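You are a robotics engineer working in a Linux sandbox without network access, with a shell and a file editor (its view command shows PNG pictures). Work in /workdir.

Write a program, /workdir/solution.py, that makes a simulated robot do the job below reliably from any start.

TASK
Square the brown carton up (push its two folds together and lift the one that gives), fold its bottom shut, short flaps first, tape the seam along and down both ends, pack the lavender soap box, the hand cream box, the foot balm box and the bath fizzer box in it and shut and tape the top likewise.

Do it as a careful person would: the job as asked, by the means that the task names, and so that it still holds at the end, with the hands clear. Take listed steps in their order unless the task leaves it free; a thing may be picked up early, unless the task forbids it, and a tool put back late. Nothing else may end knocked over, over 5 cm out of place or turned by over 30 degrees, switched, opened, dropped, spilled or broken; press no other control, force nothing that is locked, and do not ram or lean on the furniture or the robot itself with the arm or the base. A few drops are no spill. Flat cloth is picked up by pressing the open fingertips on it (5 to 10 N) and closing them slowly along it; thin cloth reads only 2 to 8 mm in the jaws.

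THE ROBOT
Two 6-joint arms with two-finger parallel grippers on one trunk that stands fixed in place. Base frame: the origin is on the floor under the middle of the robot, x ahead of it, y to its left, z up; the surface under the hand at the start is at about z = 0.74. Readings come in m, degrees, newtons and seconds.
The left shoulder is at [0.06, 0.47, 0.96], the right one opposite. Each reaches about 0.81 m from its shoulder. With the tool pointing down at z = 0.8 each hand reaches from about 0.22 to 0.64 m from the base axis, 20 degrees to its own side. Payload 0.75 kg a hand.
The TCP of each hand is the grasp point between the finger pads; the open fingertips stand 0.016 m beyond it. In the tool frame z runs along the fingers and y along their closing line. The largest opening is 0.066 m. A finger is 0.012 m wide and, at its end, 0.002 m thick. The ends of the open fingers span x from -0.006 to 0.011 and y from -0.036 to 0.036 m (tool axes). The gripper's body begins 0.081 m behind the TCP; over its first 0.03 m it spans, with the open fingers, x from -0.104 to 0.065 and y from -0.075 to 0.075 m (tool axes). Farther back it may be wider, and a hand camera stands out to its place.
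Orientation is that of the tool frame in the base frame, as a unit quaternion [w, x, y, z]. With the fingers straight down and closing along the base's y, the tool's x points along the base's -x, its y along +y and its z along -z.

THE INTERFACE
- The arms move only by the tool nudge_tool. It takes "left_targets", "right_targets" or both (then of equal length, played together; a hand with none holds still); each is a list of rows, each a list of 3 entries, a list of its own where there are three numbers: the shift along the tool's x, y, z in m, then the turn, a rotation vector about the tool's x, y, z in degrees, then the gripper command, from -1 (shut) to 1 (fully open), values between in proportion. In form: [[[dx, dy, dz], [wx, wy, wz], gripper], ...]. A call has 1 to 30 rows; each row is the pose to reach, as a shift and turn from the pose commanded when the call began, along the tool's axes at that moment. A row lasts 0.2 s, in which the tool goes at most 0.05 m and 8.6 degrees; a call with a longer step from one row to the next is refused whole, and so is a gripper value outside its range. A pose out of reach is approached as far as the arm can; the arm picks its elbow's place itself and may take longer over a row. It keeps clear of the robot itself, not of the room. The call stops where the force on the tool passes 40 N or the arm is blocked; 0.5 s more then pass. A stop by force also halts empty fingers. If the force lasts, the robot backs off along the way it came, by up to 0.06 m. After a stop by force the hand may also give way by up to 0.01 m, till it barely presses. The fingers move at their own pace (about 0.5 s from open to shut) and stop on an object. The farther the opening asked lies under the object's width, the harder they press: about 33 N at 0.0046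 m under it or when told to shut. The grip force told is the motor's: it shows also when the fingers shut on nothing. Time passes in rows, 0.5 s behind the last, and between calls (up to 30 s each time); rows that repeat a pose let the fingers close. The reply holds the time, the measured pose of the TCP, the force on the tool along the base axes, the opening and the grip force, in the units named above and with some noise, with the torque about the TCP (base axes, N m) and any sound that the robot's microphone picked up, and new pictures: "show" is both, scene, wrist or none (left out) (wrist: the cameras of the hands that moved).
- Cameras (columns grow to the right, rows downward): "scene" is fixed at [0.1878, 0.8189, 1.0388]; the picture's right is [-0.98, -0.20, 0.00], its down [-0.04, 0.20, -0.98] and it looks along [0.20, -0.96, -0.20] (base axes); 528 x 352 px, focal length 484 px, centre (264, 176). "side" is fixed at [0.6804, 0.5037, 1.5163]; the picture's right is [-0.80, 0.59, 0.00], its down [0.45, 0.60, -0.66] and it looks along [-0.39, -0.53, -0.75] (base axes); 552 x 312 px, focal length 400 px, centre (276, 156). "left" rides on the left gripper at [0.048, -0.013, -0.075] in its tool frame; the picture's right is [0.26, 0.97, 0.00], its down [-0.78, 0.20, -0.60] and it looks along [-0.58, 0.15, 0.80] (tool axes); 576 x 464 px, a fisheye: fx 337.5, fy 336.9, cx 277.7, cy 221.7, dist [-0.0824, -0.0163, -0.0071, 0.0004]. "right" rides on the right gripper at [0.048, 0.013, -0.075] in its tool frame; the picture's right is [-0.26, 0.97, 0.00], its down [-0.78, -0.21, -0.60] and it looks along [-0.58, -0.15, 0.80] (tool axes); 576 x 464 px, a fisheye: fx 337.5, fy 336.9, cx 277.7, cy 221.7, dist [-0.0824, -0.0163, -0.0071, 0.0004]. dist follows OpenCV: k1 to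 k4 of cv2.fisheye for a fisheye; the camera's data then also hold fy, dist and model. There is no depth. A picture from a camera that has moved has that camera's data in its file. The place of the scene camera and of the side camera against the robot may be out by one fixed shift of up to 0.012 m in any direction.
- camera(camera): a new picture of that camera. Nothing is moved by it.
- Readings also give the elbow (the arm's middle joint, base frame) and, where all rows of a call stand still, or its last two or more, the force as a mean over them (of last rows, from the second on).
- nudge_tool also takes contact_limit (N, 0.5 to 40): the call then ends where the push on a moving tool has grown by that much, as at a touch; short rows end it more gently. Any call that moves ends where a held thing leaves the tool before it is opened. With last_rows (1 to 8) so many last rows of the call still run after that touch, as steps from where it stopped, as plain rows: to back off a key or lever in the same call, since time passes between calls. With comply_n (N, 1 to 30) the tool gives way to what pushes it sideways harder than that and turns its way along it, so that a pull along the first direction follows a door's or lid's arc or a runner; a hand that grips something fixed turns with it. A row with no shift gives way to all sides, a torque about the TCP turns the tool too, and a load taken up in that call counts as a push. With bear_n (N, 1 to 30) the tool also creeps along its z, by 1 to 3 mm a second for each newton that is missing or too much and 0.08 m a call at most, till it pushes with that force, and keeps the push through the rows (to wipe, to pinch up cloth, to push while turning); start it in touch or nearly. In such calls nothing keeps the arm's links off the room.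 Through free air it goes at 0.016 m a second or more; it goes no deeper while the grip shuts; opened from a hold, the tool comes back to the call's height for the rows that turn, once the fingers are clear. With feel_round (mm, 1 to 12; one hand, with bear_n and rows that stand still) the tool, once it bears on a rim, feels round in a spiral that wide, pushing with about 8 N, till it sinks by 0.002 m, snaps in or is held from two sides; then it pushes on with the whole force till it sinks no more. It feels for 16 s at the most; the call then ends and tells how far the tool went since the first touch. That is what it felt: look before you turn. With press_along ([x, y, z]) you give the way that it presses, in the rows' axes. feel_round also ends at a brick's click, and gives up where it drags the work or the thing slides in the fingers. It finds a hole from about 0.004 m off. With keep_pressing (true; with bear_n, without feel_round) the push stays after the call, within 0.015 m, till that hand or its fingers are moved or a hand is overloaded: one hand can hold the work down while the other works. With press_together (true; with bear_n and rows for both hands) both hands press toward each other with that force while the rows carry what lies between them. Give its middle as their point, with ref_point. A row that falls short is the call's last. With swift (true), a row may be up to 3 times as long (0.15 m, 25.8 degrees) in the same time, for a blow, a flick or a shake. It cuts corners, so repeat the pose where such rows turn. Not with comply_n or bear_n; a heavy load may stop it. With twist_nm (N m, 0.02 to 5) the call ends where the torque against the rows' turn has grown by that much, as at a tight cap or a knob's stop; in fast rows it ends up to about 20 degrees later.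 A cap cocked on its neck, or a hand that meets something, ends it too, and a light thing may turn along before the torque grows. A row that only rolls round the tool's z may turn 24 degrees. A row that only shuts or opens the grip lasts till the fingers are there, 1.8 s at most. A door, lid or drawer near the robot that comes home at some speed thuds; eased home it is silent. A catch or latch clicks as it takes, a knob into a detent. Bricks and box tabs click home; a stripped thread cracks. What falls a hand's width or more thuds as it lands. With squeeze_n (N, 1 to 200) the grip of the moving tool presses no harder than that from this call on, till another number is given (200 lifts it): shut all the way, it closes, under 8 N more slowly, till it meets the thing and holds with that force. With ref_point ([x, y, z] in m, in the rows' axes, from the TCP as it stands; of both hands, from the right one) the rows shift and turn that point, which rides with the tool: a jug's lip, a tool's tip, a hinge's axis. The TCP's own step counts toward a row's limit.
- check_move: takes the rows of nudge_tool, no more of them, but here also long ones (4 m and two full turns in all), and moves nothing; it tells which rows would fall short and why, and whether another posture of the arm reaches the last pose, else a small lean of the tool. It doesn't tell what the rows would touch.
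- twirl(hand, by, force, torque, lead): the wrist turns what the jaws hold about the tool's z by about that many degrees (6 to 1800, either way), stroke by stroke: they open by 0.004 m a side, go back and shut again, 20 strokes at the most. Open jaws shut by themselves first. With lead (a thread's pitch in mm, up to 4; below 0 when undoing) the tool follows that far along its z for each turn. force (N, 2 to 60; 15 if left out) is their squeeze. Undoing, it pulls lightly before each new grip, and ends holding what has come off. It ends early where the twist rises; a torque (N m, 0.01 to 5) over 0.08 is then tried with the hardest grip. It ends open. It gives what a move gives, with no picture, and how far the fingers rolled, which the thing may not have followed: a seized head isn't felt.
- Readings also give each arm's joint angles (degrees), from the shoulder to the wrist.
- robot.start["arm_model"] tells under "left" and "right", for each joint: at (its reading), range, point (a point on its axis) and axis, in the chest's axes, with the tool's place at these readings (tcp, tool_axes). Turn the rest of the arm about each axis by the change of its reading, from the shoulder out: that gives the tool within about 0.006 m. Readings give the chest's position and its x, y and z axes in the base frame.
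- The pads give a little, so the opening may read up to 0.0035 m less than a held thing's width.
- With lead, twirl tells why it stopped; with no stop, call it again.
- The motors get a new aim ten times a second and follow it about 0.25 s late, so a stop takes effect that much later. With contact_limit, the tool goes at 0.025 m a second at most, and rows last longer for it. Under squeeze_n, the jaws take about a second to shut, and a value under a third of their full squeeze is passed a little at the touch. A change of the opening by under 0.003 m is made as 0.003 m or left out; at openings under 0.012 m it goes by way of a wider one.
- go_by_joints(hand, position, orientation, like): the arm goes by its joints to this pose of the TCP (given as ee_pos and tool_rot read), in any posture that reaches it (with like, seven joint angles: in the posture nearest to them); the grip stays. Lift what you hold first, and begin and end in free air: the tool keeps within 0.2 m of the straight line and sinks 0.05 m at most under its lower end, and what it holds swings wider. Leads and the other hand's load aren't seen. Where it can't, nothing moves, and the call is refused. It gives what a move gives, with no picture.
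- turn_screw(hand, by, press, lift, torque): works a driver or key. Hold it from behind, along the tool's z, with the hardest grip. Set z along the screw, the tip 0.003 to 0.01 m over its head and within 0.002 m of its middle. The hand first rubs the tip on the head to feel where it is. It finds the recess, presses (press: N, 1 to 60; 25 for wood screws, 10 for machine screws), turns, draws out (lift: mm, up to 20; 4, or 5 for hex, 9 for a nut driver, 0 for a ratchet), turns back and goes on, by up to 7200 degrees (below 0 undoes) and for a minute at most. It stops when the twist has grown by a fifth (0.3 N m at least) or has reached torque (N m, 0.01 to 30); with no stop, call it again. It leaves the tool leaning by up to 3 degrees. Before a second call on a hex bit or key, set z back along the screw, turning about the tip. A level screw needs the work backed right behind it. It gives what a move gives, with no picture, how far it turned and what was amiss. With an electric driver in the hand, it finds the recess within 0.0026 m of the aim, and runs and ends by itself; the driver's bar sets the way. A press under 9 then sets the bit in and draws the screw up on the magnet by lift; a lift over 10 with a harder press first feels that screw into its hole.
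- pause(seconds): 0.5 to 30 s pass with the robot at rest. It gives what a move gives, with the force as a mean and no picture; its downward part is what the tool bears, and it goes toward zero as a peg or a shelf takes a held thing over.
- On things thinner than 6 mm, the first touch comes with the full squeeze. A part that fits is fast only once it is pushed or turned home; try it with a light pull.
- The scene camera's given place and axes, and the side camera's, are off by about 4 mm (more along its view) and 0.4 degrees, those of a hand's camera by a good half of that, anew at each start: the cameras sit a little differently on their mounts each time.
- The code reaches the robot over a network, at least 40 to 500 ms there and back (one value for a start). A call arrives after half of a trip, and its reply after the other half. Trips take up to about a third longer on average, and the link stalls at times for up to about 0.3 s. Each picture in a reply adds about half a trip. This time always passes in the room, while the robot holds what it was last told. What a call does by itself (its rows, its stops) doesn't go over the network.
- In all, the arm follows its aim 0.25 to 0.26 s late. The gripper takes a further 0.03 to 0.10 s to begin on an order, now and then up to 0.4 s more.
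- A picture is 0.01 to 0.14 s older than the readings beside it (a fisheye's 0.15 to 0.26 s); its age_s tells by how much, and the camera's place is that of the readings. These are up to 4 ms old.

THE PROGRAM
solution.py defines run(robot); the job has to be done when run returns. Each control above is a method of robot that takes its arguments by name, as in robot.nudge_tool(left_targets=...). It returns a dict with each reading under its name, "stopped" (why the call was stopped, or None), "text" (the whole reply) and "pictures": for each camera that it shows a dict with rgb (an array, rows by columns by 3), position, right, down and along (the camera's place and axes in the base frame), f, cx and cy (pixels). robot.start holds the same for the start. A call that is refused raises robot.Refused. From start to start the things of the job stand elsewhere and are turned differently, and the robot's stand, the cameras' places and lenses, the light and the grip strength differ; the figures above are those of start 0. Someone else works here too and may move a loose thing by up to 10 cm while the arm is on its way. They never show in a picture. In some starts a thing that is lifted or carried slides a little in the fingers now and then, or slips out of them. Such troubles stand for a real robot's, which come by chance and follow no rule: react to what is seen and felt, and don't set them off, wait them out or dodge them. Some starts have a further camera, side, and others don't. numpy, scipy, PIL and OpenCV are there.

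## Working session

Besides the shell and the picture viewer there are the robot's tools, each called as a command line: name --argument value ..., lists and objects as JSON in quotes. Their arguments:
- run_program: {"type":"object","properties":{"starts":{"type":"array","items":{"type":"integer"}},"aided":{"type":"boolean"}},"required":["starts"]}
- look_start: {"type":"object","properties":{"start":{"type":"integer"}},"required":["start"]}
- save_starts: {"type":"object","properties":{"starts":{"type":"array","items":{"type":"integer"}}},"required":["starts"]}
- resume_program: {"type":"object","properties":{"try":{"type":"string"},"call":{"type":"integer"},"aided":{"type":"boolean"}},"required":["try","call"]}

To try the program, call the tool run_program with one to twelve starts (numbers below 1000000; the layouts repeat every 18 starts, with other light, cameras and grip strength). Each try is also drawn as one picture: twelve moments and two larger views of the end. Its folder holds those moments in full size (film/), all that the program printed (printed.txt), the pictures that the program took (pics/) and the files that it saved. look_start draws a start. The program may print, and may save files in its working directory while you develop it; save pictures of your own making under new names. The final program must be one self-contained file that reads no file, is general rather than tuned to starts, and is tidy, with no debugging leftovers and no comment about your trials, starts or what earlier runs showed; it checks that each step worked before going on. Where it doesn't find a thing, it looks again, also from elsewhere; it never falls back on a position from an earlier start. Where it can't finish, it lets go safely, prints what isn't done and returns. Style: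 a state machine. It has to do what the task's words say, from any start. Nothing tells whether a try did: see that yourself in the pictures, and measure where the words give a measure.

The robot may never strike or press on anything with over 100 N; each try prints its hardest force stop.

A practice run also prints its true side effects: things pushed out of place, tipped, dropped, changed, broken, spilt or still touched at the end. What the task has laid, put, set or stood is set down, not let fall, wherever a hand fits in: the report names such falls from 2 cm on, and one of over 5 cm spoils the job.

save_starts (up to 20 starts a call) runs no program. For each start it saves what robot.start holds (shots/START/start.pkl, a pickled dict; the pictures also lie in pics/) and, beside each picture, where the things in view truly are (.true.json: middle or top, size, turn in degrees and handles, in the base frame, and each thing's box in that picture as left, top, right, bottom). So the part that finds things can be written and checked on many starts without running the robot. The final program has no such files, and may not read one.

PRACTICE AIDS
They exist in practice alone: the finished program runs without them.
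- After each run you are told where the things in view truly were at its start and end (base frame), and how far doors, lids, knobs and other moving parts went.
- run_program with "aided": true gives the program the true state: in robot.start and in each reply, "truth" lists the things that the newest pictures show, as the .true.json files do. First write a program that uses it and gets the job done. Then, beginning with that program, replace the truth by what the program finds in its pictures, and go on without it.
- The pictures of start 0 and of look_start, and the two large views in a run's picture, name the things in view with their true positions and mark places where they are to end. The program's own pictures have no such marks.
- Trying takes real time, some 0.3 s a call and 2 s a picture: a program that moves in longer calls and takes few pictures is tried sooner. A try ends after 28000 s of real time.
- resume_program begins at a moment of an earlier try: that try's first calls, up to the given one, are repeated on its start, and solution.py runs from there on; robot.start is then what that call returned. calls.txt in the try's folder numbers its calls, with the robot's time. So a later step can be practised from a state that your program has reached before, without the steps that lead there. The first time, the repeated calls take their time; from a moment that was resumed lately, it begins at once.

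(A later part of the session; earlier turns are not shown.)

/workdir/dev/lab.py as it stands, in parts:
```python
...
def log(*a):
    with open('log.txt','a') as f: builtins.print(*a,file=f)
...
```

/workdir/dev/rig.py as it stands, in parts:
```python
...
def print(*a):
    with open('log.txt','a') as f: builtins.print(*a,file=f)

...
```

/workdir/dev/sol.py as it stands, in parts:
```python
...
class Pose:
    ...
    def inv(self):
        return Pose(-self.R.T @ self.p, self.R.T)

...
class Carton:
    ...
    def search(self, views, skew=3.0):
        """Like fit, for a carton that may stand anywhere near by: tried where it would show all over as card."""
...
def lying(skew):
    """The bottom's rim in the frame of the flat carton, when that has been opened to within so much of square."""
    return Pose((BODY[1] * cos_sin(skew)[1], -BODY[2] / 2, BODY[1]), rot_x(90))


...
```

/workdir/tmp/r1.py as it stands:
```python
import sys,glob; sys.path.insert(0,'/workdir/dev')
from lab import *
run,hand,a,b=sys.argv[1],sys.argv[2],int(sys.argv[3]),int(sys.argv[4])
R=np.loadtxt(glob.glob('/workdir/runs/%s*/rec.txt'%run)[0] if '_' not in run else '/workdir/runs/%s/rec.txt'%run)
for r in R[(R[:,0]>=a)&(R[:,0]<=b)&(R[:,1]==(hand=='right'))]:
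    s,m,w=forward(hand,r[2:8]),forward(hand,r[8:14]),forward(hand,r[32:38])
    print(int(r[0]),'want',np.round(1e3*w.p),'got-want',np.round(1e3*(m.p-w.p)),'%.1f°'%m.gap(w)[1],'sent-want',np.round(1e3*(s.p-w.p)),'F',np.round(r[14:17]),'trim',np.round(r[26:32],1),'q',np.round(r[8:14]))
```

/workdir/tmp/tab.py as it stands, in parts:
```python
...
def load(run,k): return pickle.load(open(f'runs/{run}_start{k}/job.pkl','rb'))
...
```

View /workdir/tmp/a.png

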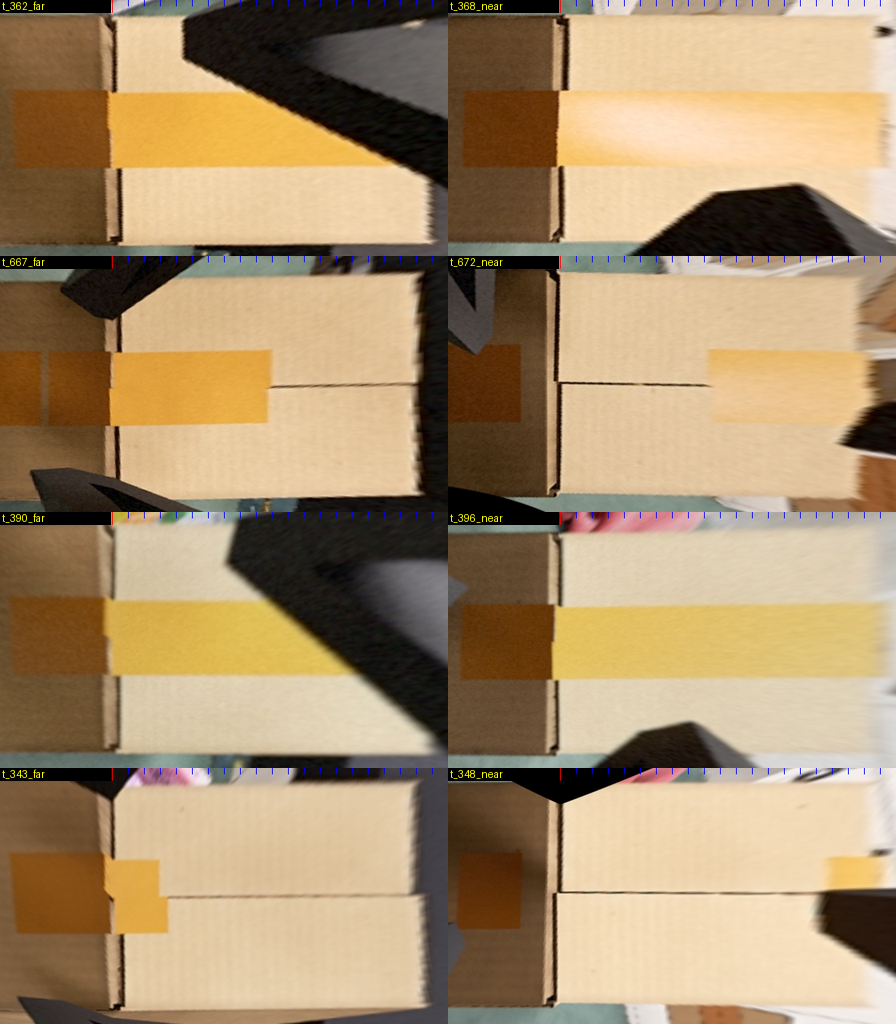

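```bash
cd /workdir && cat > tmp/tp.sh <<'EOF'
#!/bin/bash
# tp.sh run start n : the n-th tape stroke's log
awk -v N=$3 '/^>> tape$/{c++; on=(c==N)} /^>> (return gun|draw back)/{on=0} on' /workdir/runs/$1_start$2/log.txt | grep -v "^SNAP\|cpu\|box#\|est centre" | sed 's/  */ /g; s/\. / /g; s/\.\]/]/g' | cut -c1-${W:-150}
EOF
chmod +x tmp/tp.sh; tmp/tp.sh 078 0 1; tmp/tp.sh 078 0 2; tmp/tp.sh 078 5 1
```

```text
>> tape
#299 [-128 -42 -3 0 0] err [ 3 0 -3] ex [0 0 0] w 21.6 F [-11 -8 -2] TRUE [-127 -3 -36] rot [ 0.2 -0.8]
 ! 300 heard: rip
 ! 301 heard: rip
#302 [-100 -42 -3 5 0] err [ 6 1 -2] ex [ 0 -1 -2] w 22.3 F [-13 -5 -2] TRUE [-115 -3 -41] rot [0 3]
 ! 303 heard: rip, rip
#305 [-100 -12 -3 5 0] err [3 0 1] ex [0 0 0] w 22.3 F [-9 -2 -7] TRUE [-115 -4 -13] rot [0.5 3.9]
 ! 306 heard: rip
 ! 309 heard: rip
#310 [-75 16 -3 1 -7] err [ 1 -3 3] ex [0 0 0] w 21.6 F [-2 -2 -1] TRUE [-75 2 14] rot [-0.4 -0.1]
 ! 311 heard: rip
#313 [-45 16 -3 1 -7] err [-2 -2 2] ex [-1 -2 0] w 21.6 F [-5 -5 -1] TRUE [-42 -1 14] rot [0.1 0.1]
 ! 314 heard: rip
#315 [-12 16 -3 1 -7] err [1 0 3] ex [-1 -2 0] w 21.6 F [-7 -5 2] TRUE [-10 -1 15] rot [-0.4 -0.5]
 ! 318 heard: rip
#319 [30 16 -3 1 -7] err [-0 -1 3] ex [-1 -2 0] w 21.6 F [-5 -5 0] TRUE [33 1 14] rot [-0.1 -0.6]
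 ! 320 heard: rip, rip
#321 [70 16 -3 1 -7] err [ 2 -1 3] ex [-1 -2 0] w 21.6 F [-6 -5 1] TRUE [69 0 14] rot [-0.1 -0.2]
 ! 322 heard: rip
#323 [96 16 -3 1 -7] err [ 1 -2 3] ex [-1 -2 0] w 21.6 F [-3 -4 1] TRUE [97 1 14] rot [-0.2 -0.5]
>> tape end
#327 [102 16 60 0 -2] err [-1 1 2] ex [-1 -2 0] w 21.6 F [-1 -0 -2] TRUE [92 -1 30] rot [ 0.4 -0.5]
#331 [132 -35 66 0 0] err [ 0 3 -2] ex [ 0 -0 -1] w 21.6 F [-1 1 -2] TRUE [124 -5 -14] rot [ 0.7 -0.3]
 ! 332 heard: rip
#333 [115 -37 66 -5 0] err [-7 5 0] ex [ 0 -0 -1] w 21.6 F [ 7 -3 -6] TRUE [116 -2 -23] rot [-0.8 -1.9]
 ! 334 heard: rip
#335 [115 -51 66 -5 0] err [-4 5 -1] ex [ 0 -0 -1] w 22.0 F [ 7 -0 -1] TRUE [116 -2 -39] rot [-1 -2.6]
#337 [115 -57 66 -5 0] err [-5 5 -1] ex [ 0 -0 -1] w 22.0 F [ 7 -1 -2] TRUE [116 -0 -45] rot [-1.6 -2.5]
#339 [115 -52 56 -4 0] err [-4 3 1] ex [ 0 -0 -1] w 22.0 F [ 6 -5 -7] TRUE [117 -0 -47] rot [-1 -3.9]
#341 [115 -51 46 -4 0] err [-3 4 -0] ex [ 0 -0 -1] w 22.0 F [ 6 -4 -6] TRUE [117 0 -47] rot [-1.2 -3.6]
 ! 342 heard: snap
#343 [115 -50 36 -4 0] err [-3 5 -3] ex [ 0 -0 -1] w 22.3 F [ 5 -6 -4] TRUE [119 1 -46] rot [-1.8 -4.1]
>> tape
#610 [-128 -42 -3 0 0] err [ 2 2 -2] ex [0 0 0] w 21.6 F [-9 -6 -4] TRUE [-130 -2 -36] rot [-0.5 -0.6]
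 ! 611 heard: rip
#612 [-100 -42 -3 5 0] err [ 6 1 -4] ex [0 0 0] w 22.0 F [-13 -6 -4] TRUE [-114 -3 -36] rot [0.2 1.5]
 ! 613 heard: rip
#614 [-100 -12 -3 5 0] err [ 3 -0 2] ex [0 0 0] w 22.3 F [-6 -1 -9] TRUE [-115 -3 -13] rot [0.1 2.8]
 ! 615 heard: rip
 ! 618 heard: rip
#619 [-75 16 -3 1 -7] err [ 0 -3 4] ex [0 0 0] w 21.6 F [-7 -6 2] TRUE [-77 5 15] rot [-1 -0.4]
 ! 620 heard: rip
#622 [-45 16 -3 1 -7] err [-3 1 3] ex [-1 -2 0] w 21.6 F [-4 -2 -4] TRUE [-44 2 15] rot [-1.2 -0.2]
#624 [-12 16 -3 1 -7] err [-2 1 4] ex [-1 -2 0] w 21.6 F [-6 -5 -2] TRUE [-11 1 15] rot [-0.7 -0.7]
 ! 627 heard: rip
#628 [30 16 -3 1 -7] err [-2 0 4] ex [-1 -2 0] w 21.6 F [-5 -6 -2] TRUE [31 2 15] rot [-0.7 -0.5]
#630 [70 16 -3 1 -7] err [ 0 -1 5] ex [-1 -2 0] w 21.6 F [-5 -7 -1] TRUE [68 4 15] rot [-0.9 -0.4]
 ! 631 heard: snap
#632 [96 16 -3 1 -7] err [ 3 -2 5] ex [-1 -2 0] w 21.6 F [-4 -6 -2] TRUE [91 6 14] rot [-0.9 -0.1]
>> tape end
#636 [102 16 60 0 -2] err [-1 1 1] ex [-1 -2 0] w 21.6 F [-3 4 -3] TRUE [91 1 31] rot [-0 -0.8]
#640 [132 -35 66 0 0] err [ 1 2 -2] ex [ 1 1 -0] w 21.6 F [-2 2 -2] TRUE [120 0 -13] rot [ 0.1 -0.8]
 ! 641 heard: rip
#642 [115 -37 66 -5 0] err [-9 5 2] ex [ 1 1 -0] w 22.0 F [ 9 -3 -6] TRUE [116 -3 -27] rot [-0 -2.8]
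#644 [115 -41 66 -5 0] err [-7 5 -0] ex [ 1 1 -0] w 22.0 F [ 9 -2 -2] TRUE [116 -2 -30] rot [-0.5 -3.2]
 ! 645 heard: rip
#646 [115 -57 66 -5 0] err [-6 4 1] ex [ 1 1 -0] w 22.0 F [ 6 3 -1] TRUE [116 2 -48] rot [-1 -3.7]
#648 [115 -52 56 -4 0] err [-5 5 -0] ex [ 1 1 -0] w 22.3 F [ 7 -5 -8] TRUE [117 -0 -47] rot [-1.1 -5 ]
>> tape
#285 [-128 -42 -3 0 0] err [ 2 1 -1] ex [1 1 0] w 21.6 F [-10 -7 -3] TRUE [-125 -4 -36] rot [ 0.3 -1.1]
 ! 286 heard: rip
#287 [-100 -42 -3 5 0] err [ 6 -1 -2] ex [1 1 0] w 22.4 F [-15 -6 -2] TRUE [-115 -2 -39] rot [0.2 2.8]
 ! 288 heard: rip, rip
#290 [-100 -12 -3 5 0] err [ 3 -1 0] ex [1 2 2] w 22.4 F [-7 -1 -8] TRUE [-115 -1 -11] rot [-0.1 3.6]
 ! 291 heard: rip
 ! 294 heard: rip
#296 [-75 16 -3 1 -7] err [-3 -2 4] ex [ 0 -0 2] w 21.6 F [-10 -7 2] TRUE [-68 -1 14] rot [ 0.3 -0.9]
#298 [-45 16 -3 1 -7] err [-1 -1 4] ex [ 0 -0 2] w 21.6 F [-8 -5 1] TRUE [-40 1 14] rot [ 0 -1.3]
#300 [-12 16 -3 1 -7] err [-2 -0 4] ex [ 0 -0 2] w 21.6 F [-7 -6 0] TRUE [-7 0 15] rot [ 0.1 -0.9]
 ! 303 heard: snap
#304 [30 16 -3 1 -7] err [-1 -1 4] ex [ 0 -0 2] w 21.6 F [-6 -6 0] TRUE [34 4 15] rot [ 0.2 -0.8]
#306 [70 16 -3 1 -7] err [-3 -1 5] ex [ 0 -0 2] w 21.6 F [-5 -5 0] TRUE [75 6 15] rot [-0.1 -0.7]
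#308 [96 16 -3 1 -7] err [-0 -2 5] ex [ 0 -0 2] w 21.6 F [-5 -6 1] TRUE [101 8 15] rot [-0.3 -1.4]
>> tape end
#312 [102 16 60 0 -2] err [-0 2 -1] ex [ 0 -0 2] w 21.6 F [-1 0 -0] TRUE [91 4 33] rot [ 0.9 -1.2]
#316 [132 -35 66 0 0] err [ 3 1 -4] ex [1 2 1] w 21.6 F [-0 1 -2] TRUE [121 3 -15] rot [ 0.9 -2.2]
 ! 317 heard: rip
#318 [115 -37 66 -5 0] err [-6 5 -1] ex [1 2 1] w 21.9 F [ 8 -3 -7] TRUE [117 4 -25] rot [-0.5 -3.8]
#320 [115 -43 66 -5 0] err [-5 4 -0] ex [1 2 1] w 21.9 F [ 6 -0 -1] TRUE [117 6 -32] rot [-0.9 -4.2]
 ! 321 heard: rip
#322 [115 -59 66 -5 0] err [-4 3 -1] ex [1 2 1] w 21.9 F [ 7 -1 -0] TRUE [116 10 -47] rot [-1.9 -4.2]
#324 [115 -52 56 -4 0] err [-3 2 1] ex [1 2 1] w 22.1 F [ 7 -5 -7] TRUE [118 11 -48] rot [-1.6 -5 ]
```

```bash
cd /workdir && cat > tmp/lg.sh <<'EOF'
#!/bin/bash
# lg.sh run start a b : log lines between SNAP call a and SNAP call b
awk -v A=$3 -v B=$4 '/^SNAP/{n=$4; on=(n>=A && n<B)} on' /workdir/runs/$1_start$2/log.txt | grep -v "^SNAP\|cpu\|est centre\|box \[" | sed 's/  */ /g; s/\. / /g; s/\.\]/]/g' | cut -c1-${W:-200}
EOF
chmod +x tmp/lg.sh; tmp/lg.sh 078 1 173 200; python3 tmp/r1.py 078_start1 right 174 184; echo; W=330 tmp/lg.sh 078 2 400 454;  echo; W=330 tmp/lg.sh 078 5 549 640 | grep -v "heard: rip"
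```

```text
>> straighten
 ! 179 stopped in row 18 (right hand): the force on the tool passed its limit at 44 N (the readings are from after the stop); the commanded pose is now the measured one
 fit#190 [0.462 0.017 0.814] yaw 164.2 skew -3.1 [-7 -1 0 -4] share 0.24 n 389 moved [ 77 111]
 fit#196 [ 0.447 -0.034 0.814] yaw -14.0 skew 1.8 [3 2 4 0] share 0.45 n 343 moved [63 59]
 fit#202 [ 0.421 -0.005 0.814] yaw -103.1 skew -8.6 [-3 26 3 0] share 0.45 n 381 moved [37 88]
 box#205 [0.469 0.003 0.782] yaw -105.2 up [-0.326 -0.944 -0.056] rms 21.6 bbf=0 btf=0 bw=146 fbf=0 lbf=0 ltf=0 lw=33 rbf=0 rtf=0 rw=33
174 want [ 418. -239.  962.] got-want [ 1. -0.  1.] 0.3° sent-want [ 1. -0. -1.] F [-2. -1. -0.] trim [-0. -0.  0. -0. -0.  0.] q [ 22.  14.  93.  23.  74. -86.]
175 want [ 418. -239.  962.] got-want [ 1. -0.  1.] 0.3° sent-want [ 1. -0. -1.] F [-2. -2.  0.] trim [-0. -0.  0. -0. -0.  0.] q [ 22.  15.  93.  23.  74. -86.]
176 want [ 405. -245.  885.] got-want [-0.  1.  3.] 0.7° sent-want [-1.  0. -4.] F [-0.  0.  2.] trim [-0. -0.  0. -0. -0.  0.] q [ 23.  12. 113.  30.  47.  24.]
177 want [ 407. -241.  840.] got-want [1. 1. 2.] 0.7° sent-want [-2. -0. -4.] F [ 1. -1.  2.] trim [-0. -0.  0. -0. -0.  0.] q [ 23.  18. 114.  35.  41.  19.]
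178 want [ 407. -241.  840.] got-want [0. 1. 1.] 0.7° sent-want [-2. -0. -4.] F [-0. -1.  2.] trim [-0. -0.  0. -0. -0.  0.] q [ 23.  18. 115.  35.  41.  18.]
180 want [ 448. -117.  918.] got-want [ 1. -4. -5.] 0.9° sent-want [-1. -2. -4.] F [-0. -1. -1.] trim [-0. -0.  0. -0. -0.  0.] q [35. 25. 87. 22. 52. 44.]
181 want [446. -87. 848.] got-want [-0. -1.  3.] 0.4° sent-want [ 1.  0. -1.] F [-6. -4.  1.] trim [-0. -0.  0. -0. -0.  0.] q [39. 38. 76. 19. 57. 49.]
182 want [446. -87. 848.] got-want [ 0. -0.  3.] 0.4° sent-want [ 1.  0. -1.] F [-4. -3. -0.] trim [-0. -0.  0. -0. -0.  0.] q [39. 38. 76. 19. 57. 49.]
183 want [ 418. -188.  951.] got-want [-0. -2.  2.] 0.4° sent-want [ 2. -1. 10.] F [ 2.  0. -3.] trim [-0. -0.  0. -0. -0.  0.] q [30. 13. 98. 23. 59. 39.]
184 want [ 418. -188.  951.] got-want [-0. -3.  3.] 0.5° sent-want [ 2. -1. 10.] F [ 1.  0. -2.] trim [-0. -0.  0. -0. -0.  0.] q [30. 12. 98. 23. 59. 39.]

>> turn over
 fit#406 [ 0.393 -0.097 0.911] yaw 168.5 skew -0.2 [77 83 87 83] share 0.63 n 342 moved [ 2 -0]
 fit#426 [ 0.382 -0.101 0.845] yaw 171.8 skew -0.1 [2 2 3 3] share 0.75 n 313 moved [-11 -4]
 box#429 [ 0.382 -0.1 0.792] yaw 171.8 up [-0.004 0.005 1 ] rms 1.1 btf=1 bw=91 fbf=90 ftf=0 lbf=95 ltf=0 lw=88 rtf=0 rw=88
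>> spread flaps
 fit#445 [ 0.306 -0.042 0.845] yaw -133.9 skew -1.5 [5 2 0 1] share 0.85 n 393 moved [ 6 -2]
 ! 450 stopped in row 16 (left hand): the force on the tool passed its limit at 45 N (the readings are from after the stop); the commanded pose is now the measured one
 TROUBLE the hands were stopped: stopped in row 16 (left hand): the force on the tool passed its limit at 45 N (the readings are from after the stop); the commanded pose is now the measured one ['step', 'spread_flaps', 'work', 'expect']
#450 t=993.1 l e[ 1.3 -2 -0.7] 0.4° F[ 1.6 -2.4 4.6] w66.0 r e[-1.4 0.1 -3.2] 0.4° F[ 0.3 -1.9 0.7] w66.0
>> failed: the hands were stopped: stopped in row 16 (left hand): the force on the tool passed its limit at 45 N (the readings are from after the stop); the commanded pose is now the measured one
 box#453 [ 0.305 -0.048 0.792] yaw -132.9 up [0.001 0 1 ] rms 1.2 bbf=90 btf=-96 bw=91 fbf=90 ftf=-129 lbf=94 ltf=0 lw=88 rbf=100 rtf=0
 tray true [0.378, 0.23, 0.746] -113.0 est-true [ 3 3 -6]

>> fold long flaps
 fit#557 [ 0.386 -0.112 0.845] yaw 161.5 skew -1.5 [-79 85 -78 100] share 0.74 n 304 moved [ 1 -6]
 box#567 [ 0.386 -0.102 0.792] yaw 163.1 up [-0.001 -0.002 1 ] rms 1.2 bbf=90 btf=90 bw=91 ftf=90 lbf=89 ltf=90 lw=88 rtf=91 rw=88
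>> fetch gun
 fit#575 [ 0.385 -0.106 0.845] yaw 162.0 skew -2.7 [ 73 87 135 87] share 0.55 n 375 moved [-0 6]
 fit#581 [ 0.389 -0.106 0.845] yaw 161.9 skew -0.3 [90 88 85 94] share 0.65 n 401 moved [3 6]
>> tape
#598 [-128 -42 -3 0 0] err [ 3 3 -2] ex [0 0 0] w 21.6 F [-9 -6 -4] TRUE [-130 -5 -35] rot [ 0.2 -0.5]
#600 [-100 -42 -3 5 0] err [ 5 3 -2] ex [0 0 0] w 21.9 F [-13 -6 -4] TRUE [-116 -5 -37] rot [-0 2.7]
#603 [-100 -12 -3 5 0] err [0 1 1] ex [0 3 3] w 22.4 F [-5 -2 -8] TRUE [-115 -6 -11] rot [0.8 4 ]
#610 [-75 16 -3 1 -7] err [-3 -1 2] ex [ 0 -0 3] w 21.6 F [-4 -3 -3] TRUE [-76 -3 17] rot [0.8 0.6]
#612 [-45 16 -3 1 -7] err [-1 0 4] ex [ 0 -0 3] w 21.6 F [-6 -7 -0] TRUE [-46 -4 14] rot [0.9 0.2]
#614 [-12 16 -3 1 -7] err [-2 -1 5] ex [ 0 -0 3] w 21.6 F [-6 -7 -3] TRUE [-12 -4 14] rot [1.1 0.2]
 ! 617 heard: snap
#618 [30 16 -3 1 -7] err [-1 -0 5] ex [ 0 -0 3] w 21.6 F [-5 -6 -2] TRUE [28 -3 14] rot [0.9 0.7]
#620 [70 16 -3 1 -7] err [-1 -1 5] ex [ 0 -0 3] w 21.6 F [-5 -6 -2] TRUE [68 -4 14] rot [1.5 0.5]
#622 [96 16 -3 1 -7] err [-2 -0 5] ex [ 0 -0 3] w 21.6 F [-4 -6 -3] TRUE [94 -4 14] rot [1 0.5]
>> tape end
#626 [102 16 60 0 -2] err [ 3 4 -3] ex [ 0 -0 3] w 21.6 F [-2 4 -3] TRUE [85 -6 39] rot [ 1.2 -0.7]
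#631 [132 -35 66 0 0] err [ 1 -1 -0] ex [2 2 0] w 21.6 F [-1 1 -2] TRUE [120 -1 -11] rot [ 1.1 -0.5]
#633 [115 -37 66 -5 0] err [-12 4 5] ex [2 2 0] w 21.6 F [11 -2 -9] TRUE [117 -3 -22] rot [ 0.5 -1.3]
#635 [115 -51 66 -5 0] err [-11 4 3] ex [2 2 0] w 21.6 F [ 8 1 -1] TRUE [117 -4 -34] rot [ 0.5 -1.4]
 TROUBLE the tape gun was stopped: a row fell short ['step', 'tape_end', 'run']
#636 t=1207.5 l e[ 7 -11.2 35 ] 4.2° F[ 0.5 -0.1 20.4] w65.9 r e[ 0.7 -0.9 -1.9] 0.5° F[-7.2 0.5 -0.8] w21.6
>> failed: the tape gun was stopped: a row fell short
 box#639 [ 0.386 -0.102 0.792] yaw 163.3 up [ 0.001 -0.003 1 ] rms 1.1 bbf=90 btf=90 bw=91 ftf=90 ltf=90 lw=88 rtf=91 rw=88
```

```bash
cd /workdir && grep -h "out of reach" runs/078_start5/log.txt runs/078_start2/log.txt | cut -c1-340 | head -8; python3 tmp/r1.py 078_start5 right 630 636; python3 tmp/r1.py 078_start5 right 753 757; python3 tmp/r1.py 078_start0 right 644 649; ls runs/078_start1/ runs/078_start1/film | tr '\n' ' ' | cut -c1-600; sed -n 174,182p runs/078_start1/calls.txt | cut -c1-150
```

```text
   ! 636 right hand out of reach, approached as far as the arm can: row 4 (row 4: the arm would meet the robot's body; short by 0.005 m and 0.0 degrees) | heard: rip
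   ! 643 right hand out of reach, approached as far as the arm can: row 1 (row 1: the arm would meet the robot's body; short by 0.011 m and 2.0 degrees)
   ! 646 right hand out of reach, approached as far as the arm can: row 15 (row 15: joint 4 at its end (1 is at the shoulder); short by 0.018 m and 4.0 degrees)
   ! 757 right hand out of reach, approached as far as the arm can: row 4 (row 4: the arm would meet the robot's body; short by 0.004 m and 0.0 degrees)
   ! 764 right hand out of reach, approached as far as the arm can: row 1 (row 1: the arm would meet the robot's body; short by 0.01 m and 1.0 degrees)
   ! 767 right hand out of reach, approached as far as the arm can: row 5 (row 5: the arm can't take that pose from this posture; short by 0.008 m and 3.0 degrees)
   ! 768 right hand out of reach, approached as far as the arm can: row 2 (row 2: the arm can't take that pose from this posture; short by 0.007 m and 2.0 degrees)
   ! 769 right hand out of reach, approached as far as the arm can: row 1 (row 1: the arm can't take that pose from this posture; short by 0.007 m and 2.0 degrees)
630 want [118. -23. 918.] got-want [ 5. -3. -6.] 1.1° sent-want [-0. -1. -3.] F [ 1. -2. -2.] trim [-0. -0. -0. -0. -0.  0.] q [107.  26. 120.  84. -71.  74.]
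632 want [151. -33. 915.] got-want [-21.   5.  -7.] 4.0° sent-want [ 0. -0.  4.] F [-10.   6.  -9.] trim [-0. -0. -0. -0. -0.  0.] q [106.  26. 121.  81. -70.  76.]
634 want [151. -34. 901.] got-want [-20.   5.  -3.] 4.4° sent-want [ 1. -2. -2.] F [-8.  2. -1.] trim [-0. -0. -0. -0. -0.  0.] q [106.  28. 122.  80. -71.  79.]
636 want [151. -35. 886.] got-want [-20.   5.   6.] 4.2° sent-want [ 1. -1. -2.] F [-7.  0. -1.] trim [-0. -0. -0. -0. -0.  0.] q [106.  29. 122.  80. -71.  80.]
753 want [168. -58. 928.] got-want [ -9.   3. -10.] 3.1° sent-want [-0. -0.  5.] F [ -8.   5. -10.] trim [-0. -0.  0. -0. -0.  0.] q [103.  22. 126.  82. -71.  76.]
755 want [169. -59. 905.] got-want [-10.   5.  -6.] 2.9° sent-want [ 0. -1. -2.] F [-7.  2. -1.] trim [-0. -0.  0. -0. -0.  0.] q [103.  26. 126.  80. -72.  79.]
757 want [169. -60. 890.] got-want [-10.   5.   4.] 3.0° sent-want [ 0. -1. -2.] F [-8.  1. -1.] trim [-0. -0.  0. -0. -0.  0.] q [103.  27. 126.  80. -72.  80.]
645 want [144. -31. 899.] got-want [-18.   4.  -3.] 3.9° sent-want [ 1. -1. -2.] F [-6. -1. -1.] trim [-0. -0. -0. -0.  0.  0.] q [106.  29. 121.  80. -73.  78.]
647 want [160. -37. 932.] got-want [-12.   3.  -3.] 3.3° sent-want [ 0. -1.  5.] F [-6.  7. -8.] trim [-0. -0. -0. -0.  0.  0.] q [102.  19. 125.  80. -63.  80.]
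649 want [130. -29. 945.] got-want [ 3. -5. -7.] 1.3° sent-want [-0.  1.  8.] F [ 1. -0. -9.] trim [-0. -0. -0. -0.  0.  0.] q [104.  18. 124.  83. -65.  77.]
runs/078_start1/: calls.txt f_169_left.png f_169_right.png f_190_left.png f_190_right.png f_196_left.png f_196_right.png f_202_left.png f_202_right.png f_230_left.png f_230_right.png f_236_left.png f_236_right.png f_242_left.png f_242_right.png f_267_left.png f_267_right.png f_292_left.png f_292_right.png f_317_left.png f_317_right.png film film.png fit_169.pkl fit_190.pkl fit_196.pkl fit_202.pkl fit_230.pkl fit_236.pkl fit_242.pkl fit_267.pkl fit_292.pkl fit_317.pkl log.txt pics printed.txt rec.txt solution.py v_098_calibrate.png v_100_take_stock.png v_119_clear_tray.png v_121_align_flat.png 
174 403.4 s nudge_tool
175 406.1 s nudge_tool
176 411.2 s nudge_tool
177 413.1 s nudge_tool
178 414.9 s nudge_tool
179 419.6 s nudge_tool
180 422.3 s nudge_tool
181 425.1 s nudge_tool
182 429.9 s pause
```

View /workdir/runs/078_start2/film.png

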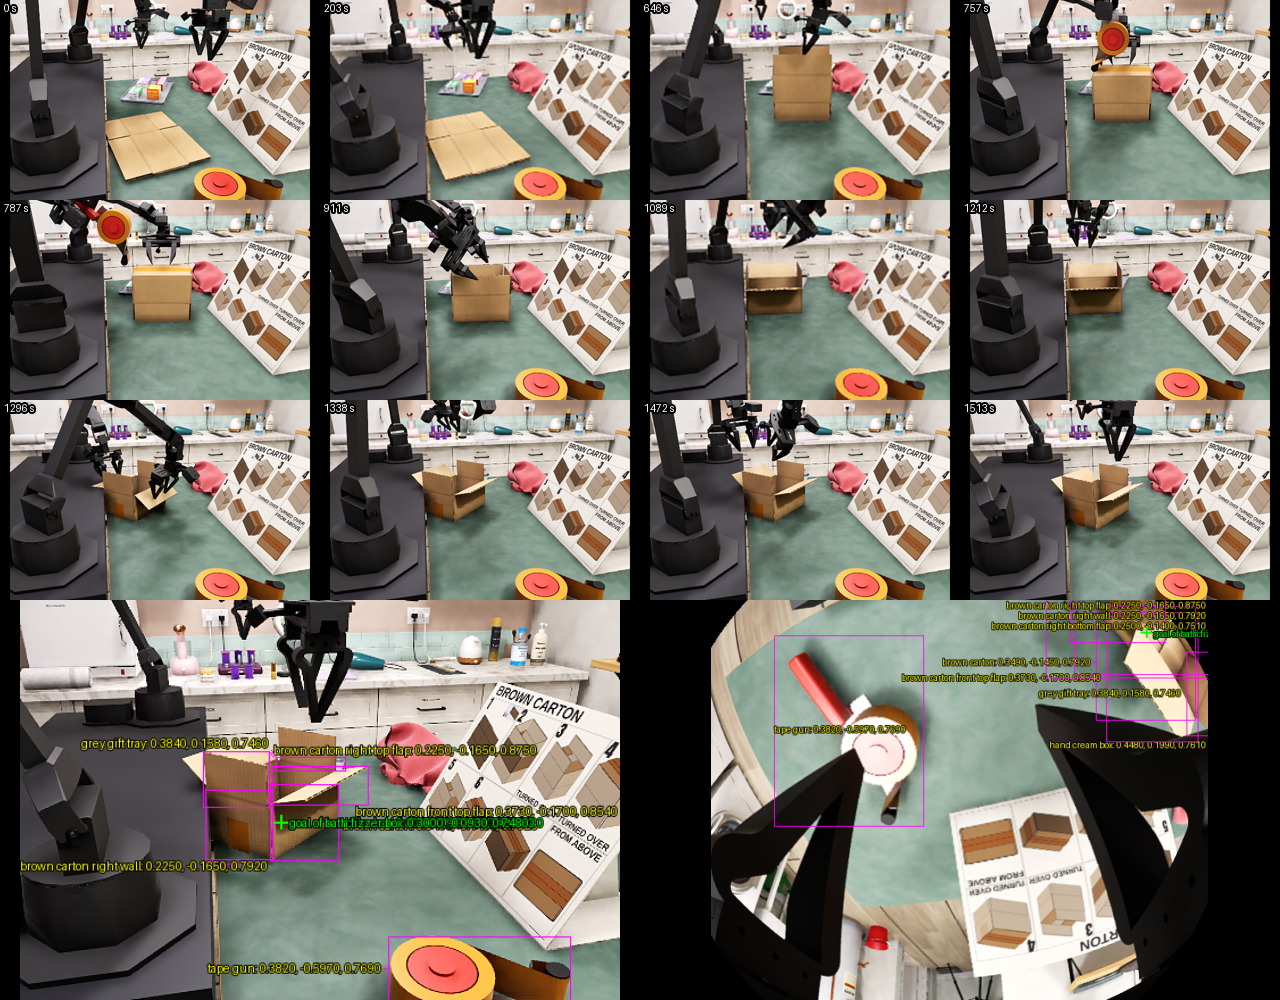

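```bash
cd /workdir && cat tmp/r1.py; python3 tmp/r1.py 078_start1 left 172 181; python3 - <<'EOF'
import sys,pickle; sys.path.insert(0,'/workdir/dev')
from lab import *
c,views,t=pickle.load(open('runs/078_start1/fit_169.pkl','rb'))
r=c.search(views,12)[0]; flat=r.rim@lying(r.skew).inv()
print('est flat',flat.p,flat.yaw,'guess',(c.rim@lying(c.skew).inv()).p,'true',t['brown carton']['centre'],t['brown carton']['yaw'],t['brown carton'].get('tilt'))
EOF
python3 tmp/r1.py 078_start5 right 640 652;  python3 tmp/r1.py 078_start5 left 640 652 | tail -2; ls runs/078_start1/film
```

```text
import sys,glob; sys.path.insert(0,'/workdir/dev')
from lab import *
run,hand,a,b=sys.argv[1],sys.argv[2],int(sys.argv[3]),int(sys.argv[4])
R=np.loadtxt(glob.glob('/workdir/runs/%s*/rec.txt'%run)[0] if '_' not in run else '/workdir/runs/%s/rec.txt'%run)
for r in R[(R[:,0]>=a)&(R[:,0]<=b)&(R[:,1]==(hand=='right'))]:
    s,m,w=forward(hand,r[2:8]),forward(hand,r[8:14]),forward(hand,r[32:38])
    print(int(r[0]),'want',np.round(1e3*w.p),'got-want',np.round(1e3*(m.p-w.p)),'%.1f°'%m.gap(w)[1],'sent-want',np.round(1e3*(s.p-w.p)),'F',np.round(r[14:17]),'trim',np.round(r[26:32],1),'q',np.round(r[8:14]))
173 want [ 391.  107. 1003.] got-want [-3.  1.  5.] 0.3° sent-want [-1.  1. 10.] F [ 3. -1. -1.] trim [ 0.  0.  0.  0. -0. -0.] q [-27.  27.  81. -61.  87.   0.]
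174 want [ 391.  107. 1003.] got-want [-3.  1.  5.] 0.3° sent-want [-1.  1. 10.] F [ 2. -2. -1.] trim [ 0.  0.  0.  0. -0. -0.] q [-27.  27.  81. -61.  87.   0.]
175 want [481.  86. 772.] got-want [1. 1. 1.] 0.1° sent-want [ 1. -1. -1.] F [-6.  4.  2.] trim [ 0.  0.  0.  0. -0. -0.] q [-30.  52.  73. -48.  53.  16.]
176 want [481.  86. 772.] got-want [2. 1. 1.] 0.3° sent-want [ 1. -1. -1.] F [-3.  1.  2.] trim [ 0.  0.  0.  0. -0. -0.] q [-30.  52.  73. -48.  53.  16.]
177 want [477.  73. 746.] got-want [0. 0. 2.] 0.2° sent-want [ 1. -2.  0.] F [-4.  2.  2.] trim [ 0.  0.  0.  0. -0. -0.] q [-32.  55.  71. -49.  51.  16.]
178 want [466.  58. 738.] got-want [13.  9.  8.] 1.7° sent-want [ 1. -1. -0.] F [-8. 11. 10.] trim [ 0.  0.  0.  0. -0. -0.] q [-32.  56.  69. -48.  51.  14.]
180 want [502. 158. 903.] got-want [3. 1. 2.] 0.6° sent-want [ 3.  0. 15.] F [ 2. -1. -4.] trim [ 0.  0.  0.  0. -0. -0.] q [-22.  36.  74. -42.  68.  10.]
181 want [502. 158. 903.] got-want [3. 0. 4.] 0.7° sent-want [ 3.  0. 15.] F [ 5. -2. -2.] trim [ 0.  0.  0.  0. -0. -0.] q [-22.  36.  74. -41.  68.  10.]
est flat [ 0.448 -0.053  0.74 ] -104.8155706614931 guess [ 0.442 -0.061  0.74 ] true [0.449, -0.051, 0.742] -105.0 0
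640 want [130. -29. 894.] got-want [ 1. -1. -2.] 0.5° sent-want [ 1. -1. -2.] F [-8.  1. -1.] trim [-0. -0. -0. -0. -0.  0.] q [106.  29. 122.  80. -71.  80.]
641 want [130. -29. 894.] got-want [19. -5. -2.] 2.8° sent-want [ 1. -1. -2.] F [-2.  1. -2.] trim [-0. -0. -0. -0. -0.  0.] q [103.  29. 122.  81. -71.  79.]
642 want [130. -29. 894.] got-want [19. -6. -2.] 2.9° sent-want [ 1. -1. -2.] F [-2.  0. -3.] trim [-0. -0. -0. -0. -0.  0.] q [103.  29. 122.  81. -71.  79.]
643 want [133. -46. 895.] got-want [16. 11. -3.] 0.1° sent-want [ 0. -2.  6.] F [-2.  1. -3.] trim [-0. -0. -0. -0. -0.  0.] q [103.  29. 122.  81. -71.  79.]
644 want [147. -32. 987.] got-want [ 2. -0. -9.] 2.3° sent-want [-1.  1.  7.] F [-0.  0. -9.] trim [-0. -0. -0. -0. -0.  0.] q [103.  15. 120.  87. -69.  60.]
645 want [ 456. -580.  933.] got-want [-40. 188. 637.] 151.7° sent-want [-35. 159. 624.] F [ 1. -0. -6.] trim [-0. -0. -0. -0. -0.  0.] q [ 31. -11.  64.  76. -37. -15.]
646 want [ 456. -580.  933.] got-want [ 58. 209. 575.] 115.8° sent-want [133. 141. 308.] F [-2. -1. -5.] trim [-0. -0. -0. -0. -0.  0.] q [  12.   -6.   64.  176.   -6. -146.]
647 want [ 456. -580.  933.] got-want [141. 204. 389.] 96.0° sent-want [139. 205. 388.] F [ 1.  0. -2.] trim [-0. -0. -0. -0. -0.  0.] q [ -3.   4.  77.  86.  38. -89.]
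648 want [ 456. -580.  933.] got-want [ 0. -1. -1.] 0.2° sent-want [-1. -2. -4.] F [ 1.  1. -2.] trim [-0. -0. -0. -0. -0.  0.] q [-18.  14.  96.   5.  70. -34.]
649 want [ 455. -582.  814.] got-want [ 4. -2.  2.] 0.7° sent-want [-2. -1. -3.] F [-1. -1.  2.] trim [-0. -0. -0. -0. -0.  0.] q [-18.  25. 104.   5.  50. -34.]
650 want [ 455. -584.  764.] got-want [ 4. -1.  3.] 0.5° sent-want [-3. -1. -3.] F [ 0. -0.  3.] trim [-0. -0. -0. -0. -0.  0.] q [-18.  32. 105.   5.  44. -34.]
651 want [ 455. -584.  764.] got-want [ 5. -1.  1.] 0.6° sent-want [-3. -1. -3.] F [2. 0. 2.] trim [-0. -0. -0. -0. -0.  0.] q [-18.  32. 105.   5.  43. -34.]
652 want [ 460. -582.  865.] got-want [ 3. -1.  1.] 0.4° sent-want [ 3. -2.  9.] F [ 0. -0. -3.] trim [-0. -0. -0. -0. -0.  0.] q [-18.  20. 101.   5.  59. -34.]
651 want [414. -28. 977.] got-want [-0.  1. 12.] 1.1° sent-want [ 1.  1. 18.] F [ 1. -1. -1.] trim [-0.  0. -0.  0.  0.  0.] q [-42.  38.  59. -47.  66.  81.]
652 want [414. -28. 977.] got-want [ 0.  1. 13.] 1.1° sent-want [ 1.  1. 18.] F [ 1. -2. -1.] trim [-0.  0. -0.  0.  0.  0.] q [-42.  38.  59. -47.  66.  81.]
00_0s.png
01_61s.png
02_155s.png
03_256s.png
04_390s.png
05_485s.png
06_580s.png
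07_614s.png
08_646s.png
09_662s.png
10_728s.png
11_747s.png
```

```bash
cd /workdir && grep "SNAP straighten" runs/078_start[025]/log.txt; python3 tmp/r1.py 078_start0 right 186 194 | cut -c1-100;  python3 tmp/r1.py 078_start0 left 187 188 | cut -c1-100; echo; python3 tmp/r1.py 078_start2 right 218 226 | cut -c1-100;  python3 tmp/r1.py 078_start2 left 219 220 | cut -c1-100; echo; python3 tmp/r1.py 078_start5 right 175 183 | cut -c1-100; python3 tmp/r1.py 078_start5 left 176 177 | cut -c1-100; echo; python3 tmp/r1.py 056_start1 right 176 183 | cut -c1-100
```

```text
runs/078_start0/log.txt:SNAP straighten call 182 t 395.0
runs/078_start2/log.txt:SNAP straighten call 213 t 500.3
runs/078_start5/log.txt:SNAP straighten call 169 t 359.7
186 want [ 421. -287.  837.] got-want [1. 2. 2.] 0.7° sent-want [-2. -0. -4.] F [ 2. -0.  2.] trim [
187 want [ 421. -287.  837.] got-want [1. 2. 2.] 0.6° sent-want [-2. -0. -4.] F [0. 0. 3.] trim [-0.
188 want [ 385. -152.  867.] got-want [ 23. -13.  26.] 4.3° sent-want [-2. -2. -4.] F [ -1. -11.  26
189 want [ 385. -152.  867.] got-want [22. -9. 26.] 4.6° sent-want [-2. -2. -4.] F [ 3. -5. 24.] tri
190 want [ 389. -124.  856.] got-want [ 3.  8. 11.] 2.0° sent-want [ 2.  1. -1.] F [-1.  1.  5.] tri
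191 want [ 381. -102.  829.] got-want [14. -2. 24.] 2.8° sent-want [ 1.  2. -1.] F [ -9. -13.  26.] 
192 want [ 381. -102.  829.] got-want [14. -2. 24.] 3.0° sent-want [ 1.  2. -1.] F [ -7. -11.  25.] 
193 want [ 407. -206.  951.] got-want [-2. -0. -1.] 0.4° sent-want [ 2. -1.  9.] F [ 1.  2. -3.] tri
194 want [ 407. -206.  951.] got-want [-2. -0. -0.] 0.3° sent-want [ 2. -1.  9.] F [ 0.  1. -3.] tri
187 want [380.  27. 750.] got-want [4. 2. 5.] 0.7° sent-want [ 1. -0. -1.] F [-6. 10. 10.] trim [ 0.
188 want [377.  22. 753.] got-want [10.  6.  2.] 2.8° sent-want [ 2. -2.  2.] F [-2.  8.  2.] trim [

218 want [ 346. -367.  835.] got-want [ 2. -1.  1.] 0.5° sent-want [-2.  0. -3.] F [0. 0. 3.] trim [
219 want [ 346. -367.  835.] got-want [ 2. -0.  1.] 0.5° sent-want [-2.  0. -3.] F [-0.  0.  2.] tri
220 want [ 331. -236.  872.] got-want [16. -9. 18.] 3.5° sent-want [-1. -2. -4.] F [ -5. -14.  32.] 
221 want [ 331. -236.  872.] got-want [15. -3. 17.] 3.8° sent-want [-1. -2. -4.] F [ 0. -4. 24.] tri
222 want [ 334. -202.  861.] got-want [6. 5. 8.] 1.8° sent-want [ 2.  1. -2.] F [2. 1. 5.] trim [-0.
223 want [ 332. -176.  832.] got-want [11. -2. 17.] 2.4° sent-want [ 1.  2. -1.] F [-10. -14.  29.] 
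224 want [ 332. -176.  832.] got-want [12. -2. 17.] 2.6° sent-want [ 1.  2. -1.] F [ -8. -12.  29.] 
225 want [ 344. -282.  949.] got-want [-2. -0. -1.] 0.7° sent-want [ 2. -1.  5.] F [-0.  0. -3.] tri
226 want [ 344. -282.  949.] got-want [-1. -0. -1.] 0.7° sent-want [ 2. -1.  5.] F [ 0. -0. -4.] tri
219 want [332. -52. 744.] got-want [8. 2. 7.] 1.2° sent-want [ 1. -1. -1.] F [-6. 11. 11.] trim [ 0.
220 want [327. -57. 748.] got-want [11.  5.  3.] 2.2° sent-want [ 2. -3.  3.] F [-6. 15.  6.] trim [

175 want [ 388. -152.  867.] got-want [15. -4. 25.] 3.8° sent-want [-2. -2. -4.] F [ -5. -11.  26.] 
176 want [ 388. -152.  867.] got-want [16. -2. 25.] 4.0° sent-want [-2. -2. -4.] F [-2. -7. 24.] tri
177 want [ 407. -122.  854.] got-want [13.  7. 24.] 4.1° sent-want [ 1.  0. -1.] F [ 1.  0. 16.] tri
178 want [425. -84. 825.] got-want [12.  2. 27.] 3.1° sent-want [ 2.  1. -1.] F [-10. -11.  24.] tri
179 want [425. -84. 825.] got-want [13.  2. 27.] 3.1° sent-want [ 2.  1. -1.] F [-6. -9. 26.] trim [
180 want [ 400. -178.  951.] got-want [-0. -0. -2.] 0.4° sent-want [ 2. -0.  9.] F [ 1. -0. -4.] tri
181 want [ 400. -178.  951.] got-want [ 0. -0. -1.] 0.4° sent-want [ 2. -0.  9.] F [ 1.  0. -4.] tri
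182 want [ 400. -178.  951.] got-want [ 0. -0. -0.] 0.3° sent-want [ 2. -0.  9.] F [ 0.  1. -3.] tri
183 want [ 400. -178.  951.] got-want [ 0. -0.  0.] 0.3° sent-want [ 2. -0.  9.] F [ 1.  1. -2.] tri
176 want [499. 115. 908.] got-want [-1.  1.  0.] 0.6° sent-want [ 3. -0. 16.] F [ 1. -1. -4.] trim [
177 want [499. 115. 908.] got-want [-1.  1.  1.] 0.5° sent-want [ 3. -0. 16.] F [ 2. -2. -3.] trim [
Traceback (most recent call last):
  File "/workdir/tmp/r1.py", line 6, in <module>
    s,m,w=forward(hand,r[2:8]),forward(hand,r[8:14]),forward(hand,r[32:38])
                                                     ~~~~~~~^^^^^^^^^^^^^^^
  File "/workdir/dev/sol.py", line 149, in forward
    return links(hand, q)[2]
           ~~~~~^^^^^^^^^
  File "/workdir/dev/sol.py", line 141, in links
    elbow = SHOULDER[hand] + rot_z(q[0]) @ rot_y(q[1]) @ UPPER_ARM
                                   ~^^^
IndexError: index 0 is out of bounds for axis 0 with size 0
```

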